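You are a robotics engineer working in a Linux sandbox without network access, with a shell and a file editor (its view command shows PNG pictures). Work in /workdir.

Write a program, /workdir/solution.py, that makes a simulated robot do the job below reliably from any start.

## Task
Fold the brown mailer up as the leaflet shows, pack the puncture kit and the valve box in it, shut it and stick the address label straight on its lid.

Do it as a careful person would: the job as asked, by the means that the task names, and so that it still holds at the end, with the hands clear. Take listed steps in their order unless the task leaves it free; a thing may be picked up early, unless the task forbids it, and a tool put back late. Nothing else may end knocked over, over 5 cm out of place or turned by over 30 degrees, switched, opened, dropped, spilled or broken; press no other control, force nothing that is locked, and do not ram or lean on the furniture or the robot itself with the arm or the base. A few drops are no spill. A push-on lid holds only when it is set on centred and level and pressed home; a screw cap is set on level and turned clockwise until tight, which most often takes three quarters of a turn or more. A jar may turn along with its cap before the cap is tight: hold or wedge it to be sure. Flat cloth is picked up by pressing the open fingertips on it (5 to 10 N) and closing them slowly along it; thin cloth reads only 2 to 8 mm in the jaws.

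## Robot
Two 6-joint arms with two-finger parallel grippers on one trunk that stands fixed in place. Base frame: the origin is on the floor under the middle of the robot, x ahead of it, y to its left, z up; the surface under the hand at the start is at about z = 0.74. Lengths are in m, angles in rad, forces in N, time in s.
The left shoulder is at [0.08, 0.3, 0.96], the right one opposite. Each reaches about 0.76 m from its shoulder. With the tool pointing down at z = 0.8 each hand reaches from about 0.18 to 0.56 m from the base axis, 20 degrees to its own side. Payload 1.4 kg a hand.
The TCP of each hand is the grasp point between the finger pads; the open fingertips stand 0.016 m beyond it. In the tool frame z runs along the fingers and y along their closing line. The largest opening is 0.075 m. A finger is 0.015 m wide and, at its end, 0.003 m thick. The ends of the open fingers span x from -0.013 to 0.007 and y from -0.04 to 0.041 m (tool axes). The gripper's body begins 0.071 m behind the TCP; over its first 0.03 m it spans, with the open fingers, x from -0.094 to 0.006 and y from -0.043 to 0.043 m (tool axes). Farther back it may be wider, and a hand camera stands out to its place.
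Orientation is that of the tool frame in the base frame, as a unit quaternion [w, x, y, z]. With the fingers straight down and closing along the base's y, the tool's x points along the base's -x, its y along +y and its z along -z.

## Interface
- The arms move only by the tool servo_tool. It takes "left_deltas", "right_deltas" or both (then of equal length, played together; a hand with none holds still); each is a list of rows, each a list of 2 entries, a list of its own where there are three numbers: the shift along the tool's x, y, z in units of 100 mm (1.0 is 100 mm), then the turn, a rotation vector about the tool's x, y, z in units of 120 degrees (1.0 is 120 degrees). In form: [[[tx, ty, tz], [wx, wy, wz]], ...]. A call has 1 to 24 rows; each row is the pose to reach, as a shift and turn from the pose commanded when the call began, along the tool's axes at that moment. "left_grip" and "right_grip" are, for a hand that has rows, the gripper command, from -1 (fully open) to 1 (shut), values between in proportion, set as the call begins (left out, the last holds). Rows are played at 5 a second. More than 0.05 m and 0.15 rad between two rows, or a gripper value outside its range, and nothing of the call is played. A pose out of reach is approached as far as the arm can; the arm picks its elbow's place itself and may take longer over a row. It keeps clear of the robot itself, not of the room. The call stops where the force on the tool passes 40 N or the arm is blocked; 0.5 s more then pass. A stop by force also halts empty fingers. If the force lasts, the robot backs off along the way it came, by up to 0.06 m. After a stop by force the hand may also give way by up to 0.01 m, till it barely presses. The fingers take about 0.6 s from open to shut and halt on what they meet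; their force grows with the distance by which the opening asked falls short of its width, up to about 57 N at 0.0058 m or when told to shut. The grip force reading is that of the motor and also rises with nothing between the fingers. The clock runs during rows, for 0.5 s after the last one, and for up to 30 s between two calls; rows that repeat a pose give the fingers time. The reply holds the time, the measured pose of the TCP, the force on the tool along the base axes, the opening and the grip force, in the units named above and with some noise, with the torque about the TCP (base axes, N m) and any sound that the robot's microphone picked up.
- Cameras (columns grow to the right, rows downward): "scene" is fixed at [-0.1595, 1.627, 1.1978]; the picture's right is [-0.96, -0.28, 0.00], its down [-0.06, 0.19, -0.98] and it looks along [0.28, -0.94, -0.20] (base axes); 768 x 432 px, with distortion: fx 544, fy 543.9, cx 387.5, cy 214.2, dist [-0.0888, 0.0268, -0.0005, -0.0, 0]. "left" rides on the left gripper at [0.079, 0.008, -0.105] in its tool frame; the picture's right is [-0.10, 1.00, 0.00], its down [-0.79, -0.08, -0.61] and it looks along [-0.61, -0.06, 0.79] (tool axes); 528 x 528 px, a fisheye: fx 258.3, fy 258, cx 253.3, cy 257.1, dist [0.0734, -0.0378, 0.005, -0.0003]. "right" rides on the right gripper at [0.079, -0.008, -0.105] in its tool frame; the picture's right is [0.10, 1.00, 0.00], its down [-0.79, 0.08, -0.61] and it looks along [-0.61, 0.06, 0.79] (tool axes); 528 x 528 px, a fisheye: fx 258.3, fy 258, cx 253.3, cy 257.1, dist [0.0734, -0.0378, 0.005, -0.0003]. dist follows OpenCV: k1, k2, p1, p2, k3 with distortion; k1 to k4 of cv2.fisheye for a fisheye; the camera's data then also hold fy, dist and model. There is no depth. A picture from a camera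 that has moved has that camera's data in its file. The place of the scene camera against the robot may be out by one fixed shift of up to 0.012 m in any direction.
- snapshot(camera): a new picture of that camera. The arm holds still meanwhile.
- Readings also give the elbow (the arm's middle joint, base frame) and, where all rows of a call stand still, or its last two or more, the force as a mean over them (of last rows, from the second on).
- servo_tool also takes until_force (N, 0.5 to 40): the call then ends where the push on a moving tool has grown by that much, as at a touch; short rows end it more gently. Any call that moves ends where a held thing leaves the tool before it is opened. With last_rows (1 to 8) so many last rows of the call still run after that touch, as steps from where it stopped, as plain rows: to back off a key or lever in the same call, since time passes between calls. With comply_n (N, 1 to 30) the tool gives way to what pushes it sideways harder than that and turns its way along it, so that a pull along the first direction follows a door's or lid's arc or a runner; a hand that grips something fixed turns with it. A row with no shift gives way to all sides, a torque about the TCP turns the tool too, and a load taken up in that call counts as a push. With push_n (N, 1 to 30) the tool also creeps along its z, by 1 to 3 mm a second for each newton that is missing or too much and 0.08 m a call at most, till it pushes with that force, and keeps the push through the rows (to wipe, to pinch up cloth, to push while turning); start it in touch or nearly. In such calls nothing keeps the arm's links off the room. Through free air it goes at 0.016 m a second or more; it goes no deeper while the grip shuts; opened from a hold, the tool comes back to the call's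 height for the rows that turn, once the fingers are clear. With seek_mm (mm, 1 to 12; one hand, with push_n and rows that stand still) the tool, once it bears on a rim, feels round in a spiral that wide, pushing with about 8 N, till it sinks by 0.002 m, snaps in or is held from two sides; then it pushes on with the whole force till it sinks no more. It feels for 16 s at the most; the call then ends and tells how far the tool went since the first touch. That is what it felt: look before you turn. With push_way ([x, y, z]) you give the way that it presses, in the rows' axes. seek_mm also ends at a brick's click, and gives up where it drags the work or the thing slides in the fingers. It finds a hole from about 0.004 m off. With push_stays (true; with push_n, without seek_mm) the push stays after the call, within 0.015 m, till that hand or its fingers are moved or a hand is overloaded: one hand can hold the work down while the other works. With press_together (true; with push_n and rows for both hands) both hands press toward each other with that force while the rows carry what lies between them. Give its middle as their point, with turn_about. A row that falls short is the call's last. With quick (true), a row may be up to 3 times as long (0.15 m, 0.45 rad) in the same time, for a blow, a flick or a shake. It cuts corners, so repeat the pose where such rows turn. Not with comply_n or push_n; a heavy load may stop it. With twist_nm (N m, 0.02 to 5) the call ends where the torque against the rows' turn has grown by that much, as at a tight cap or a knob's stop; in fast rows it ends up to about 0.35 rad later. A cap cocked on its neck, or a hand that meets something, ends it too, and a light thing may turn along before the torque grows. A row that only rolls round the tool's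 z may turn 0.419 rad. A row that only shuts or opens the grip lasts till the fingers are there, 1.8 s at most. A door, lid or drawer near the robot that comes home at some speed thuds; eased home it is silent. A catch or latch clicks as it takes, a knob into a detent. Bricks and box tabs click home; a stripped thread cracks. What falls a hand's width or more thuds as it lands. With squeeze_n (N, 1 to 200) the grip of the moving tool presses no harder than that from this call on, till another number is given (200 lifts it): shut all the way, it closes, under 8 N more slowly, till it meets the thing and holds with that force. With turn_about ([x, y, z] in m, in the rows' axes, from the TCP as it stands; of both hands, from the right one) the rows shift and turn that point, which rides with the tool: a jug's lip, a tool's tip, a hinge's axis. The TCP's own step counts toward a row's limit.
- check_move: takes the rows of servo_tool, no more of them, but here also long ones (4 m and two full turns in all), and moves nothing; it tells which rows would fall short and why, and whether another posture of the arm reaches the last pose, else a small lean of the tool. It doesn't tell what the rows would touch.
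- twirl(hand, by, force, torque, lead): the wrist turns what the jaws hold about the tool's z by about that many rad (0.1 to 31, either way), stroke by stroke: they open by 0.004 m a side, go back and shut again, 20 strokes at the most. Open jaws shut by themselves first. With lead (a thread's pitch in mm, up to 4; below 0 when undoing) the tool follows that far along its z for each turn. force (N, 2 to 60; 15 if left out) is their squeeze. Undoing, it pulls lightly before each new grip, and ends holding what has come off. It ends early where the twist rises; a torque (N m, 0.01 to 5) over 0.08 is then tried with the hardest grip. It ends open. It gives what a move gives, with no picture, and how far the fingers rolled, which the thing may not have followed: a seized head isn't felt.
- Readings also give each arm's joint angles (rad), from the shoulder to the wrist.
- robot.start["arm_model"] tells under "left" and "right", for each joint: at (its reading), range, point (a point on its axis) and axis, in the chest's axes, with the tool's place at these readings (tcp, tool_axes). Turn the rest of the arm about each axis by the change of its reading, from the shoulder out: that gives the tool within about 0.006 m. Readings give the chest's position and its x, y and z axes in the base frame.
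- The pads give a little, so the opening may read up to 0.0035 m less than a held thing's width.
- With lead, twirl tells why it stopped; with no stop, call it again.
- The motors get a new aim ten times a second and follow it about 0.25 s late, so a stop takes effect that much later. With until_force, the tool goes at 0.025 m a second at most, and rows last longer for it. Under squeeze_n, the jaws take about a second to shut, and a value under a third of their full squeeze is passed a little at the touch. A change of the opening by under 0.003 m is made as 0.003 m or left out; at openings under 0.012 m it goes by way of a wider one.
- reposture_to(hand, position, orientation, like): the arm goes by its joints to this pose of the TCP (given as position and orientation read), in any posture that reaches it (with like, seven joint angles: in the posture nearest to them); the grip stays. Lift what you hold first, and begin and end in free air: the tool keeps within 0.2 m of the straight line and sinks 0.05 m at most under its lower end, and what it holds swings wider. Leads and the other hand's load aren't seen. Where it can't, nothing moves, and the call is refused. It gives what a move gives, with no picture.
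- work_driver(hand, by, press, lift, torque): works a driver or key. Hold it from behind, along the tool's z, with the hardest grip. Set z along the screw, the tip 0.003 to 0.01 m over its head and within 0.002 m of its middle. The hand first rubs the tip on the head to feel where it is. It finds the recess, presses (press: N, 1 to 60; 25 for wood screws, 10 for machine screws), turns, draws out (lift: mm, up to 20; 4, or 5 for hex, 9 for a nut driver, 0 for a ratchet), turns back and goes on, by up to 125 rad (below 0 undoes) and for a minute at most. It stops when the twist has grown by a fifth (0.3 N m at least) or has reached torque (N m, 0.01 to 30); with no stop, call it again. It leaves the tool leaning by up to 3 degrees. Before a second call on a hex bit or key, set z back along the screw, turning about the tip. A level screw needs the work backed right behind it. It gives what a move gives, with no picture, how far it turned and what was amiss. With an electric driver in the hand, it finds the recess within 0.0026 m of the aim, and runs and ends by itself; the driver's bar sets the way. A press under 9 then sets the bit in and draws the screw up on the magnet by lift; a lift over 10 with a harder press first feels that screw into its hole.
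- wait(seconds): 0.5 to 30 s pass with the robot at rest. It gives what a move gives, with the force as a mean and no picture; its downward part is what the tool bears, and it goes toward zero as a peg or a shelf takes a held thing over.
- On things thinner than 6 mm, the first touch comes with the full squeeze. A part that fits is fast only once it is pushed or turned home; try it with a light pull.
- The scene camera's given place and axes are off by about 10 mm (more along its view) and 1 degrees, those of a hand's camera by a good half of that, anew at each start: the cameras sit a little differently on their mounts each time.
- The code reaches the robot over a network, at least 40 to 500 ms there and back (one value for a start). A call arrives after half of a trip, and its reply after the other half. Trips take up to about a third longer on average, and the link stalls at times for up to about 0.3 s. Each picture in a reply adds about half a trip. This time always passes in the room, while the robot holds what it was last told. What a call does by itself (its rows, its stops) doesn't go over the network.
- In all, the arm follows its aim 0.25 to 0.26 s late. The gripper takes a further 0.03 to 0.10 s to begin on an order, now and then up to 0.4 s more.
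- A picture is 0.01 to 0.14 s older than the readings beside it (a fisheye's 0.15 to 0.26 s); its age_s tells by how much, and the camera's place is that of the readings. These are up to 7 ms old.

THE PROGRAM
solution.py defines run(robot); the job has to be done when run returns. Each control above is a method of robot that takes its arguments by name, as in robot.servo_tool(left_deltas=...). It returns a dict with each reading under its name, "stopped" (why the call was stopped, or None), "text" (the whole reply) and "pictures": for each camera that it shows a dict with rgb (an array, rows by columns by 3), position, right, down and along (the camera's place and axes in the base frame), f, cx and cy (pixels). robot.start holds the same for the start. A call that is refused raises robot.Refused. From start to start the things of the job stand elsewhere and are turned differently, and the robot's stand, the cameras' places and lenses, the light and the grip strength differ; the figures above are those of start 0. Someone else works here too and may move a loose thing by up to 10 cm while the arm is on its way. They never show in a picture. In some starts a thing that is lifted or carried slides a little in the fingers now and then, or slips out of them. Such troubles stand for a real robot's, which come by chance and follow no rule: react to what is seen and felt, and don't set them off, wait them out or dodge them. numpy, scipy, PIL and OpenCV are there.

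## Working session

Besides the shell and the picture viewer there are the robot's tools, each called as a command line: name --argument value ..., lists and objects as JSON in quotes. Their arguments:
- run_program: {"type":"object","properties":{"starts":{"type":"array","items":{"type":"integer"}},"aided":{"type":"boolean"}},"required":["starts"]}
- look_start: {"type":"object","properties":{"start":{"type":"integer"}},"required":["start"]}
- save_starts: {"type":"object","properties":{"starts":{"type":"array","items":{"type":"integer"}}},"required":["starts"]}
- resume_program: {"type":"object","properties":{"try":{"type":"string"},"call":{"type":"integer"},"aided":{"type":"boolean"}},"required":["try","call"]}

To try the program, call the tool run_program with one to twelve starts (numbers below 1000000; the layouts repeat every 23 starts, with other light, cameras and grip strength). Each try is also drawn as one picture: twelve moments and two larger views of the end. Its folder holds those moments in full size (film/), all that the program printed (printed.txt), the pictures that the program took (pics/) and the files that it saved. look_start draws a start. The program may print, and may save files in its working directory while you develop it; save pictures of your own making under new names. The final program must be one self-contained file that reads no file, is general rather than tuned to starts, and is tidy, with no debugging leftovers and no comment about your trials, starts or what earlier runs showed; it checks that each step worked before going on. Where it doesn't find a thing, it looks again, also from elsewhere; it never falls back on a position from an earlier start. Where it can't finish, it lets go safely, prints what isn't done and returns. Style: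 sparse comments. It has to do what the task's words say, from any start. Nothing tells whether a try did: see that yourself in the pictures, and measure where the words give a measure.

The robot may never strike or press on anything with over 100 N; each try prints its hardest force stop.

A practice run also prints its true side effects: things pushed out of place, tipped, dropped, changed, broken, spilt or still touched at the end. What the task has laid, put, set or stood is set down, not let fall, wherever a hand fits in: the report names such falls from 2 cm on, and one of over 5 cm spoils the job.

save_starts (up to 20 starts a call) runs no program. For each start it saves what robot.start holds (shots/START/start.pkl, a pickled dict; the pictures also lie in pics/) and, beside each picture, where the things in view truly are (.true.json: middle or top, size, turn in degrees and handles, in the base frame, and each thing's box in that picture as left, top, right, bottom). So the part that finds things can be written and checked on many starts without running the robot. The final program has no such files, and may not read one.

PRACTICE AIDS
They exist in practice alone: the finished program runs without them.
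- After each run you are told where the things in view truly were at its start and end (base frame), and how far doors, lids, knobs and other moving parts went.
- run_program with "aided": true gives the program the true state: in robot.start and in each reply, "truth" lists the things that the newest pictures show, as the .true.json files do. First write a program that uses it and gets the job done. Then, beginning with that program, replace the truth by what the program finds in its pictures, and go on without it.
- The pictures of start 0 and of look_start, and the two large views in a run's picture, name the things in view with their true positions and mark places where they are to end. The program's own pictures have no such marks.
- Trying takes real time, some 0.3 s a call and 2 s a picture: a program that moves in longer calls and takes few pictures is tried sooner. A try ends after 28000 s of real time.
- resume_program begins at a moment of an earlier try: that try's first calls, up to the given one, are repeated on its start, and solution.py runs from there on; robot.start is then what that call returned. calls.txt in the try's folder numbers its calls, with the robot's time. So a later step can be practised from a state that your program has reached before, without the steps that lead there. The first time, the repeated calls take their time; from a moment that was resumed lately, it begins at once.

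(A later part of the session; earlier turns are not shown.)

run_program --starts '[0,3,8,1]' --aided true

```text
start 0: the program ran to its end; ended at 2586 s after 1074 calls; force stops 1, the hardest at 42 N; side effects: none; picture: runs/076_start0/film.png
truly, at the start (base frame, m): brown mailer middle [0.346, 0.094, 0.741], turned -104.0 degrees; puncture kit middle [0.233, 0.359, 0.748], turned 91.0 degrees; brown mailer inside top [0.35, 0.093, 0.743], turned -104.0 degrees; valve box middle [0.433, 0.349, 0.748], turned -11.0 degrees; address label middle [0.428, -0.119, 0.815], turned -107.0 degrees; brown mailer right wall top middle [0.31, -0.044, 0.741], turned to 0.0 degrees (shut 90.0, open 0.0); brown mailer right outer wall middle [0.318, -0.014, 0.741], turned to 0.0 degrees (shut 90.0, open 0.0); brown mailer right front ear middle [0.234, 0.012, 0.741], turned to -0.0 degrees (shut 90.0, open 0.0); brown mailer right inner wall middle [0.303, -0.073, 0.741], turned to 0.0 degrees (shut 90.0, open 0.0); brown mailer left inner wall middle [0.389, 0.26, 0.741], turned to 0.0 degrees (shut 90.0, open 0.0); brown mailer left wall top middle [0.381, 0.231, 0.741], turned to 0.0 degrees (shut 90.0, open 0.0); brown mailer left front ear middle [0.288, 0.219, 0.741], turned to -0.0 degrees (shut 90.0, open 0.0); brown mailer left outer wall middle [0.374, 0.201, 0.741], turned to 0.0 degrees (shut 90.0, open 0.0); brown mailer right back ear middle [0.404, -0.032, 0.741], turned to 0.0 degrees (shut 90.0, open 0.0); brown mailer front wall middle [0.26, 0.116, 0.741], turned to 0.0 degrees (shut 90.0, open 0.0); brown mailer left back ear middle [0.458, 0.175, 0.741], turned to 0.0 degrees (shut 90.0, open 0.0)
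truly, at the end (base frame, m): brown mailer middle [0.405, 0.071, 0.741], turned -89.0 degrees; puncture kit middle [0.393, 0.041, 0.751], turned -179.0 degrees; address label middle [0.401, 0.053, 0.804], turned -89.0 degrees; brown mailer left wall top middle [0.403, 0.151, 0.797], turned to 82.2 degrees (shut 90.0, open 0.0); brown mailer left lid wing middle [0.401, 0.142, 0.782], turned to 94.0 degrees (shut 90.0, open 0.0); brown mailer left outer wall middle [0.403, 0.155, 0.769], turned to 89.5 degrees (shut 90.0, open 0.0); brown mailer left inner wall middle [0.403, 0.148, 0.77], turned to 96.9 degrees (shut 90.0, open 0.0); brown mailer tuck flap middle [0.346, 0.07, 0.784], turned to 95.1 degrees (shut 90.0, open 0.0); label feeder middle [0.453, -0.127, 0.777], turned -107.0 degrees; brown mailer lid middle [0.406, 0.071, 0.802], turned to 83.7 degrees (shut 90.0, open 0.0); brown mailer front wall middle [0.343, 0.07, 0.769], turned to 89.7 degrees (shut 90.0, open 0.0); brown mailer back wall middle [0.466, 0.072, 0.769], turned to 90.8 degrees (shut 90.0, open 0.0); brown mailer right wall top middle [0.406, -0.009, 0.796], turned to 92.6 degrees (shut 90.0, open 0.0); brown mailer right outer wall middle [0.407, -0.012, 0.769], turned to 89.5 degrees (shut 90.0, open 0.0); brown mailer right lid wing middle [0.404, 0.0, 0.782], turned to 92.9 degrees (shut 90.0, open 0.0)
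truly, parts that move: brown mailer right wall top turns from 90 (shut) to 0 (open) degrees: 0 at the start, -0.5 to 99.3 on the way, 92.6 at the end; brown mailer right outer wall turns from 90 (shut) to 0 (open) degrees: 0 at the start, 0 to 90.4 on the way, 89.5 at the end; brown mailer right front ear turns from 90 (shut) to 0 (open) degrees: -0 at the start, -5.7 to 151.7 on the way, 89.5 at the end; brown mailer right inner wall turns from 90 (shut) to 0 (open) degrees: 0 at the start, -0.3 to 109.2 on the way, 86.6 at the end; brown mailer left inner wall turns from 90 (shut) to 0 (open) degrees: 0 at the start, 0 to 110 on the way, 96.9 at the end; brown mailer left wall top turns from 90 (shut) to 0 (open) degrees: 0 at the start, 0 to 99.4 on the way, 82.2 at the end; brown mailer left front ear turns from 90 (shut) to 0 (open) degrees: -0 at the start, -5.7 to 151.4 on the way, 89.5 at the end; brown mailer left outer wall turns from 90 (shut) to 0 (open) degrees: 0 at the start, 0 to 90.6 on the way, 89.5 at the end
trying again: snag stopped in row 9 (right hand): the arm was blocked (forearm on something outside); the commanded pose is now the measured one
trying again: snag stopped in row 3 (left hand): the force on the tool passed its limit at 42 N (the readings are from after the stop); the commanded pose is now the measured one
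done 41 [] [16.2 -5.3 -0.1]

start 3: the program ran to its end; ended at 2061 s after 887 calls; force stops 0; side effects: none; picture: runs/076_start3/film.png
truly, at the start (base frame, m): brown mailer middle [0.555, -0.011, 0.741], turned 70.0 degrees; puncture kit middle [0.244, 0.245, 0.748], turned 178.0 degrees; brown mailer inside top [0.551, -0.01, 0.743], turned 70.0 degrees; valve box middle [0.474, 0.223, 0.748], turned -49.0 degrees; address label middle [0.249, -0.425, 0.815], turned -81.0 degrees; brown mailer tuck flap middle [0.311, 0.078, 0.741], turned to -0.0 degrees (shut 90.0, open 0.0); brown mailer left lid wing middle [0.356, -0.036, 0.741], turned to 0.0 degrees (shut 90.0, open 0.0); brown mailer left back ear middle [0.436, -0.081, 0.741], turned to 0.0 degrees (shut 90.0, open 0.0); brown mailer lid middle [0.389, 0.05, 0.741], turned to -0.0 degrees (shut 90.0, open 0.0); brown mailer right lid wing middle [0.42, 0.137, 0.741], turned to 0.0 degrees (shut 90.0, open 0.0); brown mailer left inner wall middle [0.496, -0.173, 0.741], turned to 0.0 degrees (shut 90.0, open 0.0); brown mailer left wall top middle [0.506, -0.144, 0.741], turned to 0.0 degrees (shut 90.0, open 0.0); brown mailer left outer wall middle [0.517, -0.115, 0.741], turned to 0.0 degrees (shut 90.0, open 0.0); brown mailer back wall middle [0.471, 0.02, 0.741], turned to -0.0 degrees (shut 90.0, open 0.0); label feeder middle [0.274, -0.422, 0.777], turned -81.0 degrees; brown mailer right back ear middle [0.51, 0.12, 0.741], turned to 0.0 degrees (shut 90.0, open 0.0)
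truly, at the end (base frame, m): brown mailer middle [0.383, 0.03, 0.741], turned -76.0 degrees; address label middle [0.39, 0.011, 0.796], turned -76.0 degrees; label feeder middle [0.274, -0.422, 0.777], turned -81.0 degrees; brown mailer left wall top middle [0.363, 0.108, 0.797], turned to 89.7 degrees (shut 90.0, open 0.0); brown mailer left outer wall middle [0.362, 0.111, 0.769], turned to 89.5 degrees (shut 90.0, open 0.0); brown mailer left inner wall middle [0.364, 0.104, 0.77], turned to 89.5 degrees (shut 90.0, open 0.0); brown mailer left lid wing middle [0.365, 0.098, 0.774], turned to 94.0 degrees (shut 90.0, open 0.0); brown mailer right wall top middle [0.403, -0.048, 0.797], turned to 83.0 degrees (shut 90.0, open 0.0); brown mailer lid middle [0.383, 0.03, 0.794], turned to 91.1 degrees (shut 90.0, open 0.0); brown mailer right outer wall middle [0.403, -0.051, 0.769], turned to 89.5 degrees (shut 90.0, open 0.0); brown mailer right inner wall middle [0.402, -0.044, 0.77], turned to 96.2 degrees (shut 90.0, open 0.0); brown mailer right lid wing middle [0.4, -0.039, 0.774], turned to 94.3 degrees (shut 90.0, open 0.0); brown mailer front wall middle [0.323, 0.014, 0.769], turned to 89.4 degrees (shut 90.0, open 0.0); brown mailer back wall middle [0.442, 0.045, 0.769], turned to 91.1 degrees (shut 90.0, open 0.0)
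truly, parts that move: brown mailer tuck flap turns from 90 (shut) to 0 (open) degrees: -0 at the start, -4.8 to 133.2 on the way, 88.4 at the end; brown mailer left lid wing turns from 90 (shut) to 0 (open) degrees: 0 at the start, 0 to 158.8 on the way, 94 at the end; brown mailer left back ear turns from 90 (shut) to 0 (open) degrees: 0 at the start, -38.7 to 149.7 on the way, 89.5 at the end; brown mailer lid turns from 90 (shut) to 0 (open) degrees: -0 at the start, -1.9 to 91.5 on the way, 91.1 at the end; brown mailer right lid wing turns from 90 (shut) to 0 (open) degrees: 0 at the start, 0 to 158.7 on the way, 94.3 at the end; brown mailer left inner wall turns from 90 (shut) to 0 (open) degrees: 0 at the start, -0.1 to 105.7 on the way, 89.5 at the end; brown mailer left wall top turns from 90 (shut) to 0 (open) degrees: 0 at the start, 0 to 98.5 on the way, 89.7 at the end; brown mailer left outer wall turns from 90 (shut) to 0 (open) degrees: 0 at the start, 0 to 90.5 on the way, 89.5 at the end
trying again: snag out of reach
trying again: snag refused: row 1 steps farther than a row can; nothing moved
done 34 [] [17.6  3.6 -0. ]

start 8: the program ran to its end; ended at 2141 s after 867 calls; force stops 0; side effects: none; picture: runs/076_start8/film.png
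truly, at the start (base frame, m): brown mailer middle [0.364, 0.071, 0.741], turned -108.0 degrees; puncture kit middle [0.308, 0.434, 0.748], turned -42.0 degrees; brown mailer inside top [0.368, 0.07, 0.743], turned -108.0 degrees; valve box middle [0.32, 0.325, 0.748], turned -172.0 degrees; address label middle [0.325, -0.232, 0.815], turned -127.0 degrees; brown mailer left front ear middle [0.313, 0.2, 0.741], turned to -0.0 degrees (shut 90.0, open 0.0); brown mailer right front ear middle [0.247, -0.003, 0.741], turned to -0.0 degrees (shut 90.0, open 0.0); brown mailer right wall top middle [0.32, -0.064, 0.741], turned to 0.0 degrees (shut 90.0, open 0.0); brown mailer right outer wall middle [0.329, -0.034, 0.741], turned to 0.0 degrees (shut 90.0, open 0.0); brown mailer right inner wall middle [0.311, -0.092, 0.741], turned to 0.0 degrees (shut 90.0, open 0.0); brown mailer left inner wall middle [0.417, 0.235, 0.741], turned to 0.0 degrees (shut 90.0, open 0.0); brown mailer left wall top middle [0.408, 0.206, 0.741], turned to 0.0 degrees (shut 90.0, open 0.0); brown mailer left outer wall middle [0.398, 0.177, 0.741], turned to 0.0 degrees (shut 90.0, open 0.0); brown mailer front wall middle [0.279, 0.099, 0.741], turned to 0.0 degrees (shut 90.0, open 0.0); brown mailer right back ear middle [0.414, -0.058, 0.741], turned to 0.0 degrees (shut 90.0, open 0.0); label feeder middle [0.345, -0.248, 0.777], turned -127.0 degrees
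truly, at the end (base frame, m): brown mailer inside top [0.359, 0.024, 0.743], turned -91.0 degrees; address label middle [0.353, 0.007, 0.796], turned -92.0 degrees; label feeder middle [0.345, -0.247, 0.777], turned -127.0 degrees; brown mailer left wall top middle [0.357, 0.105, 0.797], turned to 83.4 degrees (shut 90.0, open 0.0); brown mailer left outer wall middle [0.357, 0.108, 0.769], turned to 89.5 degrees (shut 90.0, open 0.0); brown mailer left inner wall middle [0.357, 0.101, 0.77], turned to 95.8 degrees (shut 90.0, open 0.0); brown mailer left lid wing middle [0.357, 0.095, 0.774], turned to 95.4 degrees (shut 90.0, open 0.0); brown mailer right wall top middle [0.354, -0.056, 0.796], turned to 92.6 degrees (shut 90.0, open 0.0); brown mailer right outer wall middle [0.354, -0.059, 0.769], turned to 89.5 degrees (shut 90.0, open 0.0); brown mailer right inner wall middle [0.354, -0.052, 0.769], turned to 86.7 degrees (shut 90.0, open 0.0); brown mailer right lid wing middle [0.353, -0.048, 0.774], turned to 89.6 degrees (shut 90.0, open 0.0); brown mailer lid middle [0.356, 0.024, 0.794], turned to 91.2 degrees (shut 90.0, open 0.0); brown mailer front wall middle [0.294, 0.026, 0.769], turned to 89.4 degrees (shut 90.0, open 0.0); brown mailer back wall middle [0.416, 0.023, 0.769], turned to 91.1 degrees (shut 90.0, open 0.0)
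truly, parts that move: brown mailer left front ear turns from 90 (shut) to 0 (open) degrees: -0 at the start, -5.3 to 152.3 on the way, 89.5 at the end; brown mailer right front ear turns from 90 (shut) to 0 (open) degrees: -0 at the start, -5.3 to 159.6 on the way, 89.5 at the end; brown mailer right wall top turns from 90 (shut) to 0 (open) degrees: 0 at the start, -0.3 to 98.1 on the way, 92.6 at the end; brown mailer right outer wall turns from 90 (shut) to 0 (open) degrees: 0 at the start, 0 to 90.7 on the way, 89.5 at the end; brown mailer right inner wall turns from 90 (shut) to 0 (open) degrees: 0 at the start, -0.1 to 109.9 on the way, 86.7 at the end; brown mailer left inner wall turns from 90 (shut) to 0 (open) degrees: 0 at the start, 0 to 109.3 on the way, 95.8 at the end; brown mailer left wall top turns from 90 (shut) to 0 (open) degrees: 0 at the start, 0 to 99 on the way, 83.4 at the end; brown mailer left outer wall turns from 90 (shut) to 0 (open) degrees: 0 at the start, 0 to 90.5 on the way, 89.5 at the end
trying again: missing valve box
done 33 [] [15.4 -0.3 -0. ]

start 1: the program ran to its end; ended at 876 s after 315 calls; force stops 0; side effects: none; picture: runs/076_start1/film.png
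truly, at the start (base frame, m): brown mailer middle [0.332, -0.006, 0.741], turned -65.0 degrees; puncture kit middle [0.219, 0.388, 0.748], turned 50.0 degrees; brown mailer inside top [0.336, -0.005, 0.743], turned -65.0 degrees; valve box middle [0.376, 0.34, 0.748], turned 1.0 degrees; address label middle [0.356, -0.282, 0.815], turned -78.0 degrees; brown mailer right front ear middle [0.299, -0.141, 0.741], turned to -0.0 degrees (shut 90.0, open 0.0); brown mailer right outer wall middle [0.38, -0.107, 0.741], turned to 0.0 degrees (shut 90.0, open 0.0); brown mailer right wall top middle [0.393, -0.135, 0.741], turned to 0.0 degrees (shut 90.0, open 0.0); brown mailer front wall middle [0.252, -0.044, 0.741], turned to 0.0 degrees (shut 90.0, open 0.0); brown mailer right inner wall middle [0.406, -0.162, 0.741], turned to 0.0 degrees (shut 90.0, open 0.0); brown mailer right back ear middle [0.458, -0.066, 0.741], turned to 0.0 degrees (shut 90.0, open 0.0); label feeder middle [0.381, -0.276, 0.777], turned -78.0 degrees; brown mailer back wall middle [0.413, 0.032, 0.741], turned to -0.0 degrees (shut 90.0, open 0.0); brown mailer left front ear middle [0.207, 0.053, 0.741], turned to -0.0 degrees (shut 90.0, open 0.0); brown mailer left outer wall middle [0.285, 0.094, 0.741], turned to 0.0 degrees (shut 90.0, open 0.0); brown mailer left inner wall middle [0.259, 0.149, 0.741], turned to 0.0 degrees (shut 90.0, open 0.0)
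truly, at the end (base frame, m): brown mailer middle [0.389, 0.145, 0.741], turned -46.0 degrees; puncture kit middle [0.219, 0.388, 0.748], turned 50.0 degrees; brown mailer inside top [0.392, 0.148, 0.743], turned -46.0 degrees; valve box middle [0.364, 0.495, 0.748], turned 29.0 degrees; address label middle [0.356, -0.282, 0.815], turned -78.0 degrees; brown mailer tuck flap middle [0.412, 0.168, 0.938], turned to -0.0 degrees (shut 90.0, open 0.0); brown mailer left lid wing middle [0.357, 0.243, 0.857], turned to 0.0 degrees (shut 90.0, open 0.0); brown mailer lid middle [0.421, 0.177, 0.855], turned to 2.8 degrees (shut 90.0, open 0.0); brown mailer right lid wing middle [0.486, 0.111, 0.857], turned to 0.0 degrees (shut 90.0, open 0.0); brown mailer left back ear middle [0.373, 0.27, 0.77], turned to -40.1 degrees (shut 90.0, open 0.0); brown mailer front wall middle [0.336, 0.094, 0.766], turned to 63.7 degrees (shut 90.0, open 0.0); brown mailer back wall middle [0.43, 0.186, 0.769], turned to 96.4 degrees (shut 90.0, open 0.0); brown mailer right front ear middle [0.411, 0.017, 0.765], turned to -1.1 degrees (shut 90.0, open 0.0); brown mailer left wall top middle [0.289, 0.247, 0.742], turned to 0.1 degrees (shut 90.0, open 0.0); brown mailer left outer wall middle [0.311, 0.225, 0.742], turned to 0.0 degrees (shut 90.0, open 0.0); brown mailer left inner wall middle [0.268, 0.268, 0.742], turned to -0.0 degrees (shut 90.0, open 0.0)
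truly, parts that move: brown mailer right front ear turns from 90 (shut) to 0 (open) degrees: -0 at the start, -3 to 4.8 on the way, -1.1 at the end; brown mailer right outer wall turns from 90 (shut) to 0 (open) degrees: 0 at the start, 0 to 2.1 on the way, 0.4 at the end; brown mailer right wall top turns from 90 (shut) to 0 (open) degrees: 0 at the start, 0 to 0.3 on the way, 0.3 at the end; brown mailer front wall turns from 90 (shut) to 0 (open) degrees: 0 at the start, 0 to 135.9 on the way, 63.7 at the end; brown mailer right inner wall turns from 90 (shut) to 0 (open) degrees: 0 at the start, 0 to 0 on the way, -0 at the end; brown mailer right back ear turns from 90 (shut) to 0 (open) degrees: 0 at the start, -71.1 to 0 on the way, -40.1 at the end; brown mailer back wall turns from 90 (shut) to 0 (open) degrees: -0 at the start, -0 to 160 on the way, 96.4 at the end; brown mailer left front ear turns from 90 (shut) to 0 (open) degrees: -0 at the start, -3 to -0 on the way, -1.1 at the end
trying again: snag out of reach
trying again: snag refused: row 1 steps farther than a row can; nothing moved
FAILED GiveUp("the step 'front front' doesn't come off")
```

```bash
cd /workdir/runs && for s in 1 0; do echo "== $s"; grep -E "PLAN|SEEN|SNAG|!!|MARK" 076_start$s/log.txt | cut -c1-210 | sed 's/  */ /g' | grep -v "MARK" | head -130; done
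```

```text
== 1
PLAN Slide 28.6 [318.6 -7.2 -64.6] [405. 40. -52.5] 18 18
 SEEN 0.98 [391.1 29.4 -57.8] {} off [-12.9 1.4] 0.2 {} clicks 0
PLAN Prise front 24.9 left [1, -35, 0] seat 
 SEEN 0.96 [389.9 28.5 -57.6] {'front': 10} off [-12.1 1.5] 0.4 {} clicks 0
PLAN Tilt back 24.4 right 0/-20/30 0/-20/30 0/-20/30 0/-20/30 seat [-44. 89. 5.] (0, 20, -15)
 SEEN 0.98 [389.2 28.4 -57.3] {'back': 29, 'rock': 31} off [-20.8 -2.6] -0.3 {} clicks 0
PLAN Flatten rock 28.4 left [-45. 21. 51.] (30, 20, -15) seat 
 SEEN 0.92 [388.2 27.9 -57.2] {'back': 32, 'rock': 0} off [-13.8 1.9] -0.2 {} clicks 0
PLAN Front front 24.9 right 0/-20/30 0/-20/30 0/-20/30 0/-20/30 seat [-40. 38. 5.] (30, 20, -15)
 SEEN 0.96 [395.3 27.4 -54.2] {'front': 80} off [-11.7 1.4] -0.2 {} clicks 0
PLAN Back back 14.1 left 30/20/-45 30/20/-45 30/20/-45 30/20/-45 seat [129. -8. 4.] (60, 20, 45)
 SEEN 0.98 [393.9 27.9 -54.3] {'front': 66, 'back': 97, 'lid': 6, 'back_ear_r': -39, 'back_ear_l': -39} off [-13.1 1.9] -0.3 {} clicks 0
PLAN aside valve box 98 (np.float64(27.338053934050794), (0, 15, 0))
 SEEN 0.93 [396.4 28.6 -54. ] {'lid': 2} off [-10.6 2.6] -0.0 {} clicks 0
PLAN Carry 22.5 [396.4 28.6 -54. ] [375. 145. -45.] 19 19
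 SEEN 0.97 [375.4 147.5 -45.4] {} off [-11.6 2.5] 0.6 {} clicks 0
PLAN Front front 15.2 right 0/-20/45 0/-20/45 0/-20/45 0/-20/45 seat [-41. 31. 5.] (-30, 20, 30)
 SEEN 0.96 [376. 146.8 -45.7] {'front': 63, 'wing_r': 2} off [-12. 1.8] 0.3 {} clicks 0
PLAN Front front 16.6 right 150/40/-30 150/40/-30 150/40/-30 150/40/-30 seat [-41. 31. 5.] (-30, 20, 30)
 !! None ["left hand out of reach, approached as far as the arm can: row 17 (row 17: the arm would meet the robot's body; short by 0.008 m and 0.157 rad)"]
SNAG Snag out of reach
SNAG Snag refused: row 1 steps farther than a row can; nothing moved
 SEEN 0.95 [376.1 146.4 -45.3] {} off [-11.9 1.4] 0.7 {} clicks 0
PLAN Front front 15.5 right 150/40/-30 150/40/-30 150/40/-30 150/40/-30 seat [-41. 31. 5.] (-30, 20, 30)
 SEEN 0.95 [375.6 147.2 -45.6] {} off [-12.4 2.2] 0.4 {} clicks 0
PLAN Front front 16.5 right 150/40/-30 150/40/-30 150/40/-30 150/40/-30 seat [-41. 31. 5.] (-30, 20, 30)
 SEEN 0.97 [377.1 147.3 -45.8] {} off [-11.9 2.3] 0.2 {'wing_r': (3, 0), 'top_l': (-2, 0)} clicks 0
PLAN Front front 16.2 right 0/-20/45 0/-20/45 0/-20/45 0/-20/45 seat [-41. 31. 5.] (-30, 20, 30)
== 0
PLAN aside puncture kit 53 (np.float64(0.6528663463169336), (180, -15, 0))
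 SEEN 0.98 [ 349.5 93.7 -104.6] {} off [ 3.5 -0.3] -0.6 {} clicks 0
PLAN aside valve box 20 (np.float64(26.33522104576102), (180, 30, 0))
 SEEN 0.99 [ 349.6 93.4 -104.6] {} off [ 3.6 -0.6] -0.6 {} clicks 0
PLAN Slide 24.6 [ 349.6 93.4 -104.6] [375. 160. -45.] 30 30
 SEEN 0.98 [362. 144.5 -73.8] {} off [ 2. -1.5] 0.2 {} clicks 0
PLAN Slide 26.3 [362. 144.5 -73.8] [375. 160. -45.] 13 13
 SEEN 0.97 [377.7 162.7 -52.4] {} off [ 3.7 -0.3] -0.4 {} clicks 0
PLAN Prise front 25.2 left [1, 35, 0] seat 
 SEEN 0.98 [374.5 160.5 -52.3] {'front': 10} off [ 2.5 -0.5] -0.3 {} clicks 0
PLAN Tilt back 21.4 right 180/0/-30 180/0/-30 180/0/-30 180/0/-45 seat [-44. 89. 5.] (0, 20, -15)
 SEEN 0.97 [376.5 160. -52. ] {'back': 30, 'outer_r': 1, 'rock': 30} off [-2.5 -5. ] 0.0 {} clicks 0
PLAN Flatten rock 28.9 left [-44. 18. 50.] (0, 20, -15) seat 
 SEEN 0.95 [375.3 158.2 -52.4] {'rock': 0} off [ 3.3 -1.8] -0.4 {} clicks 0
PLAN Front front 23.4 right 180/40/-30 180/40/-30 180/40/-30 180/40/-30 seat [-39. 36. 5.] (0, 20, -15)
 SEEN 0.96 [377.5 159.1 -52. ] {'front': 76} off [ 5.5 -0.9] -0.0 {'front': (76, 80)} clicks 0
PLAN Back back 11.9 left 30/20/-45 30/20/-45 30/20/-45 30/20/-45 seat [125. -12. 3.] (60, 0, 30)
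 SEEN 0.99 [377. 159.9 -52.4] {'front': 64, 'back': 101, 'lid': 6, 'back_ear_r': -42, 'back_ear_l': -41} off [ 5. -0.1] -0.4 {} clicks 0
PLAN aside puncture kit 16 (np.float64(25.92413770044915), (0, 15, 0))
 SEEN 0.98 [376.4 160.2 -52.4] {'tuck': 3} off [4.4 0.2] -0.4 {'tuck': (3, 0)} clicks 0
PLAN Carry 19.4 [376.4 160.2 -52.4] [360. 265. -82.5] 25 25
 SEEN 0.97 [357.7 264.8 -83. ] {'back': 98, 'lid': 9} off [ 3.7 -0.2] 0.0 {'tuck': (3, 0)} clicks 0
PLAN Front front 13.0 right -150/40/-30 -150/40/-30 -150/40/-45 -150/40/-45 seat [-39. 34. 5.] (0, 20, 30)
 !! None ['the left forearm leant on something, up to 8 N']
 SEEN 0.97 [360.8 263.9 -83.6] {'front': 74, 'back': 88, 'lid': 6} off [ 3.8 -1.1] 0.4 {} clicks 0
PLAN Ear front_ear_l 15.5 left 60/40/-45 30/40/-30 30/40/-15 30/40/-15 seat [ 40. -33. 5.] (30, -20, 15)
 !! stopped in row 9 (right hand): the arm was blocked (forearm on something outside); the commanded pose is now the measured one ['the right forearm leant on something, up to 8 N', 'stopped in row 9 (right h
SNAG Snag stopped in row 9 (right hand): the arm was blocked (forearm on something outside); the commanded pose is now the measured one
 SEEN 0.98 [361.8 266.4 -83.8] {} off [4.8 0.4] 0.2 {'top_l': (-3, 0)} clicks 0
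PLAN Ear front_ear_l 14.3 left 60/40/-45 90/0/-45 120/-20/-30 150/-20/-15 seat [ 40. -33. 5.] (30, -20, 15)
 !! None ['the right forearm leant on something, up to 8 N']
 SEEN 0.96 [361.6 266.1 -84.1] {'front_ear_l': 88} off [4.6 0.1] -0.1 {'top_l': (-3, 0)} clicks 0
PLAN Ear front_ear_r 20.7 right 60/-20/45 60/-20/45 60/-20/45 60/-20/45 seat [-40. 2. 5.] (30, 20, 15)
 SEEN 0.97 [361. 266.2 -84.2] {'front_ear_r': 89, 'front_ear_l': 90} off [4. 0.2] -0.2 {} clicks 0
PLAN Carry 27.5 [361. 266.2 -84.2] [375. 175. -90.] 15 15
 SEEN 0.96 [376.2 177.6 -89.9] {'front_ear_l': 88} off [3.2 0.6] 0.1 {'top_l': (-4, 0), 'inner_l': (3, 0)} clicks 0
PLAN Ear back_ear_l 13.9 left 120/-20/-45 120/-20/-30 150/-20/-45 150/-20/-45 seat [14. 24. 5.] (180, 20, -15)
 SEEN 0.97 [375.8 177.9 -89.9] {'back': 84, 'back_ear_l': 92} off [2.8 0.9] 0.1 {'top_l': (-4, 0), 'inner_l': (3, 0)} clicks 0
PLAN Carry 30.0 [375.8 177.9 -89.9] [375. 235. -90.] 9 9
 SEEN 0.97 [374. 233.5 -90.1] {'back_ear_r': -40} off [3. 0.5] -0.1 {'top_r': (-3, 0)} clicks 0
PLAN Ear back_ear_r 17.1 right 60/-20/45 60/-20/45 60/-20/45 30/-20/45 seat [21. 4. 7.] (60, 40, -15)
 SEEN 0.97 [374.9 232.6 -90.3] {'back': 81, 'front_ear_r': 90, 'back_ear_r': 91} off [3.9 0.6] -0.3 {'top_r': (-4, 0)} clicks 0
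PLAN Pinch back_ear_r 3.4 left [(118, 82), 1, -45] seat 
 SEEN 0.97 [375.2 234. -91.3] {'back': 91} off [3.2 2. ] -0.3 {'top_r': (-4, 0), 'inner_r': (3, 0)} clicks 0
PLAN aside puncture kit 12 (np.float64(25.304874125713514), (0, 15, 0))
 SEEN 0.97 [375.7 233.3 -91.2] {} off [3.7 1.3] -0.2 {'top_r': (-4, 0)} clicks 0
PLAN Carry 27.3 [375.7 233.3 -91.2] [375. 280. -67.5] 15 15
 SEEN 0.98 [376.8 280.5 -68. ] {} off [4.8 0.5] 0.0 {'inner_r': (3, 0)} clicks 0
PLAN Roll inner_r 19.2 right [1, -15, 40] seat [(-25, -88), 1, -45]
 !! stopped in row 4 (right hand): the held thing left the tool; the commanded pose is now the measured one ['stopped in row 4 (right hand): the held thing left the tool; the commanded pose is now the measure
 !! None ['heard: click, click']
 SEEN 0.97 [383.7 289.4 -67. ] {'front': 90, 'outer_r': 90, 'top_r': 90, 'inner_r': 90} off [ 3.7 -0.6] -0.0 {'top_r': (90, 80), 'inner_r': (90, 99), 'back_ear_l': (95, 92)} clicks 2
PLAN Seat top_r 26.0 left (0, 8, 10) seat 
 SEEN 0.90 [382.7 288.7 -67. ] {'front_ear_l': 84, 'back_ear_l': 91} off [ 2.7 -1.3] -0.0 {'top_r': (90, 93), 'inner_r': (90, 86), 'front_ear_l': (84, 88)} clicks 2
PLAN Carry 27.1 [382.7 288.7 -67. ] [420. 160. -90.] 26 26
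 SEEN 0.96 [418.3 159.9 -90.6] {'front_ear_l': 88, 'back_ear_l': 94} off [ 3.3 -0.1] -0.6 {'top_r': (90, 93), 'inner_r': (90, 86)} clicks 2
PLAN Roll inner_l 20.5 left [-1, 5, 30] seat [(25, -88), -1, 30]
 !! stopped in row 3 (left hand): the force on the tool passed its limit at 42 N (the readings are from after the stop); the commanded pose is now the measured one ['stopped in row 3 (left hand): the force on
SNAG Snag stopped in row 3 (left hand): the force on the tool passed its limit at 42 N (the readings are from after the stop); the commanded pose is now the measured one
 SEEN 0.84 [424.4 87.5 -89.1] {'outer_l': 50, 'top_l': 3, 'inner_l': 10} off [ 4.4 -0.5] -0.1 {'top_r': (90, 93), 'top_l': (3, 11), 'inner_l': (10, 1)} clicks 2
PLAN Carry 23.5 [424.4 87.5 -89.1] [420. 160. -90.] 11 11
 SEEN 0.94 [417.7 156.6 -90.5] {} off [ 4.7 -1.4] -0.5 {'top_r': (90, 93), 'inner_r': (90, 86), 'inner_l': (9, 1)} clicks 2
PLAN Roll inner_l 21.8 left [-1, -5, 40] seat [(25, -88), -1, 30]
 !! stopped in row 4 (left hand): the held thing left the tool; the commanded pose is now the measured one ['heard: click, click', 'stopped in row 4 (left hand): the held thing left the tool; the commanded po
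 SEEN 0.90 [412.7 155.6 -91.3] {'front_ear_l': 90, 'outer_l': 90, 'top_l': 90, 'inner_l': 90} off [ 4.7 -0.4] -0.3 {'top_r': (90, 93), 'inner_r': (90, 86), 'top_l': (90, 80), 'inner_l': (90, 99)} clicks 4
PLAN Seat top_l 26.2 left (180, -8, -20) seat 
 SEEN 0.84 [412.4 154.8 -91.3] {} off [ 3.4 -1.2] -0.3 {'top_r': (90, 93), 'inner_r': (90, 86), 'top_l': (90, 82), 'inner_l': (90, 97)} clicks 4
PLAN Pack puncture kit 15.9 left (0, 30, 0) seat 
 SEEN 0.91 [413.3 155.6 -91.3] {'tuck': 3} off [ 4.3 -1.4] 0.7 {'top_r': (90, 93), 'inner_r': (90, 86), 'top_l': (90, 82), 'inner_l': (90, 97)} clicks 4
PLAN Pack valve box 25.2 left (0, 35, 0) seat 
 SEEN 0.95 [412.4 155.8 -91.6] {} off [ 2.4 -0.2] 0.4 {'top_r': (90, 93), 'inner_r': (90, 86), 'top_l': (90, 82), 'inner_l': (90, 97)} clicks 4
PLAN Wing wing_r 25.5 right 180/40/-30 180/40/-30 180/40/-45 180/40/-45 seat [(45, 250), -1, 45]
 SEEN 0.94 [416.1 155.8 -91.3] {'wing_r': 94} off [ 5.1 -0.2] 0.7 {'top_r': (90, 93), 'inner_r': (90, 86), 'top_l': (90, 82)} clicks 4
PLAN Carry 30.0 [416.1 155.8 -91.3] [375. 70. -90.] 14 14
 SEEN 0.87 [372.8 68.6 -89.5] {} off [ 2.8 -0.4] 0.5 {'top_r': (90, 93), 'inner_r': (90, 86), 'top_l': (90, 82), 'inner_l': (90, 97)} clicks 4
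PLAN Wing wing_l 24.5 left 0/40/45 0/40/45 0/40/45 0/40/45 seat [(-25, 250), 1, -45]
 SEEN 0.89 [374.7 68. -89.6] {'wing_l': 94} off [2.7 1. ] 0.4 {'top_r': (90, 93), 'inner_r': (90, 87), 'top_l': (90, 82)} clicks 4
PLAN Crease tuck 27.7 right [(-20, 256), 1, -40] seat 
 SEEN 0.99 [407.9 69.4 -88.2] {'lid': 9, 'tuck': 38, 'wing_r': 91} off [ 2.9 -0.6] -0.2 {'top_r': (90, 93), 'inner_r': (90, 87), 'top_l': (90, 82), 'inner_l': (90, 97)} clicks 4
PLAN Shut lid 16.3 left [1, -25, 30] seat [ 80. -31. 62.] (120, 40, 15)
 SEEN 0.97 [406.4 71.2 -88.3] {'lid': 85, 'tuck': 88} off [ 1.4 -0.8] -0.3 {'tuck': (88, 94), 'top_r': (90, 93), 'inner_r': (90, 87), 'top_l': (90, 82), 'inner_l': (90, 97)} clicks 4
PLAN Dab lid 25.3 left (90, 15, 0) seat 
 SEEN 0.93 [409.9 72.5 -88. ] {} off [4.9 0.5] -0.0 {'tuck': (88, 94), 'top_r': (90, 93), 'inner_r': (90, 87), 'top_l': (90, 82), 'inner_l': (90, 97)} clicks 4
PLAN Label label 24.3 right ['[-1, 0, 10]', 30, 45] seat [-0. 25. 60.] (60, 20, -30)
 SEEN 0.96 [408. 71.6 -88. ] {'tuck': 91} off [3. 0.6] -0.0 {'tuck': (91, 95), 'top_r': (90, 93), 'inner_r': (90, 87), 'top_l': (90, 82), 'inner_l': (90, 97)} clicks 4
PLAN Label label 24.4 right ['[-1, 0, 10]', 30, 45] seat [-0. 25. 60.] (60, 20, -30)
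 SEEN 0.89 [409.4 71.9 -88.1] {} off [ 3.4 -0.1] -0.1 {'tuck': (91, 95), 'top_r': (90, 93), 'inner_r': (90, 87), 'top_l': (90, 82), 'inner_l': (90, 97)} clicks 4
PLAN Dab label 24.1 left (90, 15, 0) seat 
 SEEN 0.87 [407.4 70.4 -89.1] {'tuck': 118} off [ 2.4 -0.6] -0.1 {'tuck': (118, 95), 'top_r': (90, 93), 'inner_r': (90, 87), 'top_l': (90, 82), 'inner_l': (90, 97)} clicks 4
```

```bash
cd /workdir/runs && awk '/PLAN Pack puncture/{f=1} f' 076_start0/log.txt | grep -E "kit=|box=|PLAN|in hand|sight|mailer=" | cut -c1-200 | sed 's/  */ /g' | head -90
```

```text
PLAN Pack puncture kit 15.9 left (0, 30, 0) seat 
 sight puncture kit [ 0.4 2. -0.3]
768 l [-368.1 28.4 3.8] e [ 0.4 -1.6 -1.2] F [-0. 0. 2.] g 48.9/11 kit=(448, 522, 748, -154, 0)
770 l [-367.2 27.8 20. ] e [ 1.3 -2.2 -4. ] F [-0. 0. -2.] g 48.9/11 kit=(447, 521, 764, -154, 1)
771 l [ 28.8 -14.7 89.4] e [-0.7 -2.7 -2.6] F [-1. -1. 1.] g 48.9/11 kit=(395, 127, 834, 179, 9)
772 l [ 30. -11.1 91.7] e [ 0.5 0.9 -0.4] F [-1. 1. -2.] g 48.9/11 kit=(399, 125, 836, 179, 9)
 in hand 0.9340659340659342 1.587161955080534
775 l [ 29. -12.9 85.3] e [-0.5 -0.4 -1.7] F [-0. 0. 1.] g 48.9/11 kit=(397, 127, 830, 179, 9)
776 l [ 29.7 -13.9 86.7] e [ 0.2 -1.3 -0.3] F [-1. -1. -2.] g 48.9/11 kit=(396, 126, 831, 178, 9)
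777 l [29.1 -2.2 10.3] e [-0.4 -4.6 -1.7] F [-1. -1. 4.] g 48.9/11 kit=(408, 127, 755, 179, 8)
778 l [30. -1.7 11.2] e [ 0.5 -4.1 -0.8] F [ 1. -1. 0.] g 58.0/0 mailer=(409, 157, 741, -92, 0) kit=(408, 126, 751, 178, 0)
 sight puncture kit [-1.7 0.8 -0.3]
PLAN Pack valve box 25.2 left (0, 35, 0) seat 
 sight valve box [-2. -0.3 0.2]
795 l [-297.5 82. 6.5] e [-1.3 0.5 1. ] F [ 1. -1. 2.] g 43.7/13 box=(498, 450, 748, 17, 0)
797 l [-298. 82.8 24.8] e [-1.7 1.3 0.3] F [ 0. 0. -1.] g 43.7/12 box=(499, 450, 766, 17, 0)
798 l [-29.5 -10.9 93.4] e [0.1 1.1 0.9] F [-2. -1. -0.] g 43.7/12 box=(398, 185, 834, -1, 10)
 in hand 0.8333333333333334 0.3729616015858503
801 l [-30. -10.8 88.9] e [-0.4 0.6 1.4] F [-1. 1. 0.] g 43.7/12 box=(399, 185, 830, -1, 10)
802 l [-30. -12.3 86. ] e [-0.4 -1. -1.5] F [-1. 1. 2.] g 43.7/12 box=(397, 186, 827, -2, 11)
803 l [-30.1 -11.3 87.9] e [-0.5 0.1 0.4] F [-1. -1. -2.] g 43.7/12 box=(398, 185, 828, -2, 11)
804 l [-29. 3.8 14.2] e [0.6 0.2 1.7] F [ 0. -3. 5.] g 43.7/13 mailer=(410, 157, 741, -92, 0) box=(413, 184, 755, -2, 11)
805 l [-30.2 2.8 11.8] e [-0.6 -0.8 -0.7] F [-0. -1. 2.] g 52.8/0 mailer=(410, 156, 741, -92, 0) box=(413, 184, 751, -2, 0)
806 l [-28.8 -10.4 92.6] e [0.8 2. 0.1] F [-1. -1. -2.] g 52.8/0 box=(413, 185, 751, -3, 0)
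 sight valve box [ 0.1 0.2 -2.8]
PLAN Wing wing_r 25.5 right 180/40/-30 180/40/-30 180/40/-45 180/40/-45 seat [(45, 250), -1, 45]
821 l [ 45.2 52.7 189.2] e [ 0.2 1. -0.4] F [ 0. -1. 3.] g 2.3/29 kit=(409, 126, 751, 178, 0) tuck=2
822 l [ 46.6 53.8 191.3] e [1.6 2.1 1.7] F [-0. -1. 7.] g 2.3/29 mailer=(410, 156, 742, -92, 0)
828 r [102.9 44.5 131.6] e [-0.6 5.8 3.1] F [1. 5. 0.] g 0.0/44 w[ 1.2 0.3 -1. ] kit=(408, 126, 751, 178, 0) tuck=-6 wing_r=39
829 r [ 88.8 30.1 130.7] e [-1.6 3.8 3.2] F [2. 2. 1.] g 0.0/44 mailer=(410, 156, 741, -92, 0) wing_r=71
830 r [ 72.1 19.6 130.4] e [-4.6 -1.7 3.2] F [2. 1. 1.] g 0.0/44 mailer=(410, 156, 742, -92, 0) tuck=-2 wing_r=102 lid=7
831 r [ 59.4 22.7 131.2] e [-2.9 0.6 4. ] F [ 4. -2. 1.] g 0.0/44 kit=(409, 126, 751, 178, 0) tuck=-1 wing_r=121 lid=6
832 r [ 48.4 30.5 131.3] e [-0.6 1.5 3.5] F [ 4. -2. -0.] g 0.0/44 mailer=(410, 156, 742, -92, 1) kit=(409, 126, 752, 178, 1) box=(413, 185, 752, -3, 1) wing_r=140 tuck=0
833 r [ 39.8 40. 129.6] e [-0.4 0.9 1.1] F [ 2. -4. 0.] g 0.0/44 mailer=(410, 156, 743, -92, 2) kit=(409, 126, 753, 178, 2) box=(414, 185, 753, -3, 2) wing_r=156 tuck=2
836 r [ 90.3 26.7 125.9] e [-0.1 0.4 -1.6] F [ 1. -2. -0.] g 0.0/43 mailer=(411, 156, 743, -92, 1) kit=(409, 126, 753, 178, 1) box=(414, 185, 752, -3, 1) wing_r=93
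837 r [116.4 11.7 152.6] e [ 0.3 0.7 -1.4] F [-1. 2. -1.] g 0.0/44 kit=(410, 126, 753, 178, 1)
838 r [ 496.9 -129.9 230.1] e [-0.8 0.7 0.1] F [-1. 0. -0.] g 0.0/44 kit=(410, 126, 752, 178, 1)
839 l [ 45.8 52.2 189. ] e [ 0.8 0.5 -0.6] F [-1. -3. -1.] g 2.3/29 mailer=(411, 156, 742, -92, 0) kit=(410, 126, 751, 178, 0) box=(414, 185, 751, -3, 0) lid=5
840 l [ 46.2 51.9 189. ] e [ 1.2 0.2 -0.6] F [-0. -3. -1.] g 40.3/0 mailer=(411, 156, 741, -92, 0) tuck=1
PLAN Carry 30.0 [416.1 155.8 -91.3] [375. 70. -90.] 14 14
854 r [ 0.3 -62.4 27.4] e [ 0.3 -1. -1.3] F [ 0. -0. 2.] g 2.6/24 mailer=(410, 156, 741, -92, 0) kit=(409, 126, 751, 178, 0) box=(413, 185, 751, -3, 0)
855 r [ 2.3 -63.6 29.2] e [ 2.3 -2.1 -4.5] F [-1. 1. -2.] g 2.6/24 mailer=(369, 68, 742, -90, 0) kit=(368, 38, 752, -180, 0) box=(371, 97, 752, -2, 0)
856 r [ 2. -63.2 27.5] e [ 2. -1.8 -1.2] F [-0. 0. 2.] g 2.6/24 mailer=(370, 69, 742, -90, 0) kit=(369, 38, 751, -180, 0) box=(372, 98, 751, -1, 0)
857 r [ 1.5 -62.9 27.5] e [ 1.5 -1.4 -1.2] F [ 1. -0. 1.] g 39.5/0 mailer=(370, 69, 741, -90, 0)
PLAN Wing wing_l 24.5 left 0/40/45 0/40/45 0/40/45 0/40/45 seat [(-25, 250), 1, -45]
869 r [-23.8 53.1 185.3] e [ 1.2 1.2 -4.3] F [-1. 2. 2.] g 2.3/29 mailer=(370, 68, 742, -90, 0) box=(372, 97, 751, -1, 0)
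877 l [-107. 46. 149.2] e [-3. 7.4 5.7] F [-4. 3. 0.] g 0.0/40 w[1.7 0.6 1.1] mailer=(370, 68, 742, -89, 0) kit=(369, 38, 751, -179, 0) box=(371, 97, 751, -1, 0) tuck=-5 wing_l=21 lid=9
878 l [-93.6 30.1 147.5] e [-1.6 4.1 5. ] F [-3. 0. 2.] g 0.0/40 w[1.5 0.5 0.9] box=(372, 97, 751, -1, 0) wing_l=60
880 l [-55.3 24. 149.6] e [7.6 3.2 7.5] F [-3. -3. 0.] g 0.0/40 w[ 1.4 -0.9 -1.3] mailer=(370, 68, 742, -89, 1) kit=(370, 38, 752, -179, 1) box=(372, 97, 752, -1, 1) tuck=-1 wing_l=127 lid=7
881 l [-48.9 29.5 143.9] e [0.4 1.9 1.3] F [-3. -3. -0.] g 0.0/40 mailer=(370, 68, 743, -89, 1) wing_l=141
882 l [-41.3 38.1 143. ] e [-1.1 0.2 -0.4] F [-3. -3. 0.] g 0.0/40 kit=(370, 38, 753, -179, 1) tuck=0 wing_l=157
883 l [-41.2 38.2 143. ] e [-1. 0.3 -0.4] F [-2. -4. 1.] g 0.0/41 box=(372, 97, 753, -1, 1)
885 l [-76.9 21.3 143.7] e [0.6 1.1 1.6] F [ 1. 2. -0.] g 0.0/41 mailer=(371, 68, 743, -89, 1) kit=(370, 38, 752, -179, 1) box=(373, 97, 752, -1, 1) wing_l=94
887 l [-207.7 -23.8 163.4] e [ 64.1 77.6 -66.6] F [ 2. -3. -2.] g 0.0/40 w[ 27.6 -4.9 -45.1] mailer=(371, 68, 742, -89, 1) lid=6
889 r [-23.5 53.4 185. ] e [ 1.5 1.5 -4.6] F [-0. 2. 0.] g 2.3/29 mailer=(372, 67, 742, -90, 0) kit=(371, 37, 752, -180, 0) box=(373, 96, 751, -1, 0) tuck=1 lid=5
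890 r [-23.8 53.1 184.8] e [ 1.2 1.2 -4.8] F [ 0. -1. -0.] g 40.3/0 mailer=(372, 67, 741, -90, 0) kit=(371, 37, 751, -180, 0)
PLAN Crease tuck 27.7 right [(-20, 256), 1, -40] seat 
907 r [-19.8 45.3 194.3] e [ 0.2 -6.1 -0.3] F [-1. 1. 5.] g 2.3/28 w[-2. 0.1 0.1] mailer=(373, 67, 742, -89, 0) kit=(372, 37, 751, -179, 0) box=(374, 96, 751, -1, 0) tuck=10 lid=8
908 r [-19.8 48.2 191.8] e [ 0.2 -3.7 -0.2] F [-0. 0. 5.] g 2.3/28 mailer=(384, 67, 742, -88, 0) kit=(377, 37, 751, -178, 0) box=(379, 96, 751, 0, 0) tuck=25 lid=10
909 r [-21.5 50.1 186.5] e [-1.5 -3.2 -1.6] F [ 0. -2. 5.] g 2.3/28 mailer=(399, 70, 741, -88, 0) kit=(388, 40, 751, -178, 0) box=(390, 99, 751, 0, 0) tuck=37 lid=14
910 r [-22.2 53.7 182.1] e [-2.2 -2.2 -0.9] F [ 0. -1. 6.] g 2.3/29 mailer=(405, 71, 741, -88, 0) kit=(394, 41, 751, -178, 0) box=(395, 100, 751, 1, 0) tuck=54
911 r [-22.2 56.5 177.1] e [-2.2 -3.3 -0.1] F [ 1. -1. 5.] g 2.3/28 mailer=(406, 71, 741, -88, 0) tuck=72 lid=12
913 r [-22.3 46.5 183.9] e [-2.3 -0.4 -4. ] F [-1. 0. 2.] g 2.3/29 mailer=(405, 71, 741, -88, 0) kit=(393, 41, 751, -178, 0) box=(394, 100, 751, 1, 0) tuck=36 lid=16 back=91
914 r [-20.7 47.2 184.7] e [-0.7 0.3 -3.3] F [ 0. -0. 0.] g 2.3/28 mailer=(405, 70, 743, -88, 2) kit=(393, 41, 752, -178, 2) box=(394, 100, 753, 0, 2) tuck=38 lid=13
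915 r [-20.9 47.2 186.3] e [-0.9 0.2 -1.6] F [-1. -0. -2.] g 40.3/0 mailer=(405, 70, 741, -88, 0) kit=(393, 41, 751, -178, 0) box=(394, 100, 751, 0, 0) lid=7
PLAN Shut lid 16.3 left [1, -25, 30] seat [ 80. -31. 62.] (120, 40, 15)
928 l [-21.2 54.2 210.8] e [-1.4 0.5 1.2] F [-1. -4. -2.] g 46.3/0 mailer=(405, 71, 741, -88, 0)
930 l [-21.6 54.1 210.7] e [-1.8 0.4 1.2] F [ 0. -1. 0.] g 46.3/0 box=(395, 100, 751, 0, 0)
944 l [-19. -34.3 72.3] e [0.8 3.3 0.7] F [ 1. 0. -0.] g 38.2/3 box=(395, 101, 751, 0, 0) tuck=116
947 l [-18.3 -44.6 66.4] e [ 1.5 10.6 6.9] F [-3. 0. 15.] g 67.9/0 w[ 2.3 -0.3 0.3] kit=(394, 41, 751, -178, 0) lid=84
952 r [ 94.9 -43.7 84.4] e [-0.5 0.8 0.5] F [-2. 1. -0.] g 0.0/40 mailer=(405, 72, 741, -88, 0) kit=(394, 42, 751, -178, 0)
PLAN Dab lid 25.3 left (90, 15, 0) seat 
PLAN Label label 24.3 right ['[-1, 0, 10]', 30, 45] seat [-0. 25. 60.] (60, 20, -30)
1005 l [-15.1 20.4 81.5] e [ 2.3 -3.2 -2.7] F [ 0. 1. -1.] g 0.0/44 mailer=(405, 71, 741, -88, 0)
PLAN Label label 24.4 right ['[-1, 0, 10]', 30, 45] seat [-0. 25. 60.] (60, 20, -30)
1025 r [ 12. -32. 77.8] e [-0.1 1.7 6.2] F [ 0. -1. 2.] g 0.5/10 mailer=(406, 72, 741, -88, 0) label=(408, 53, 816, -88, 5)
1027 snap right kit=(395, 42, 751, -178, 0)
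PLAN Dab label 24.1 left (90, 15, 0) seat 
1062 l [ 16.4 -39.7 70.3] e [ 2.7 7.7 10.7] F [ 1. 1. 16.] g 44.2/0 w[ 1.7 -0.5 -0.2] mailer=(405, 71, 741, -89, 0) label=(401, 53, 804, -89, 5)
```

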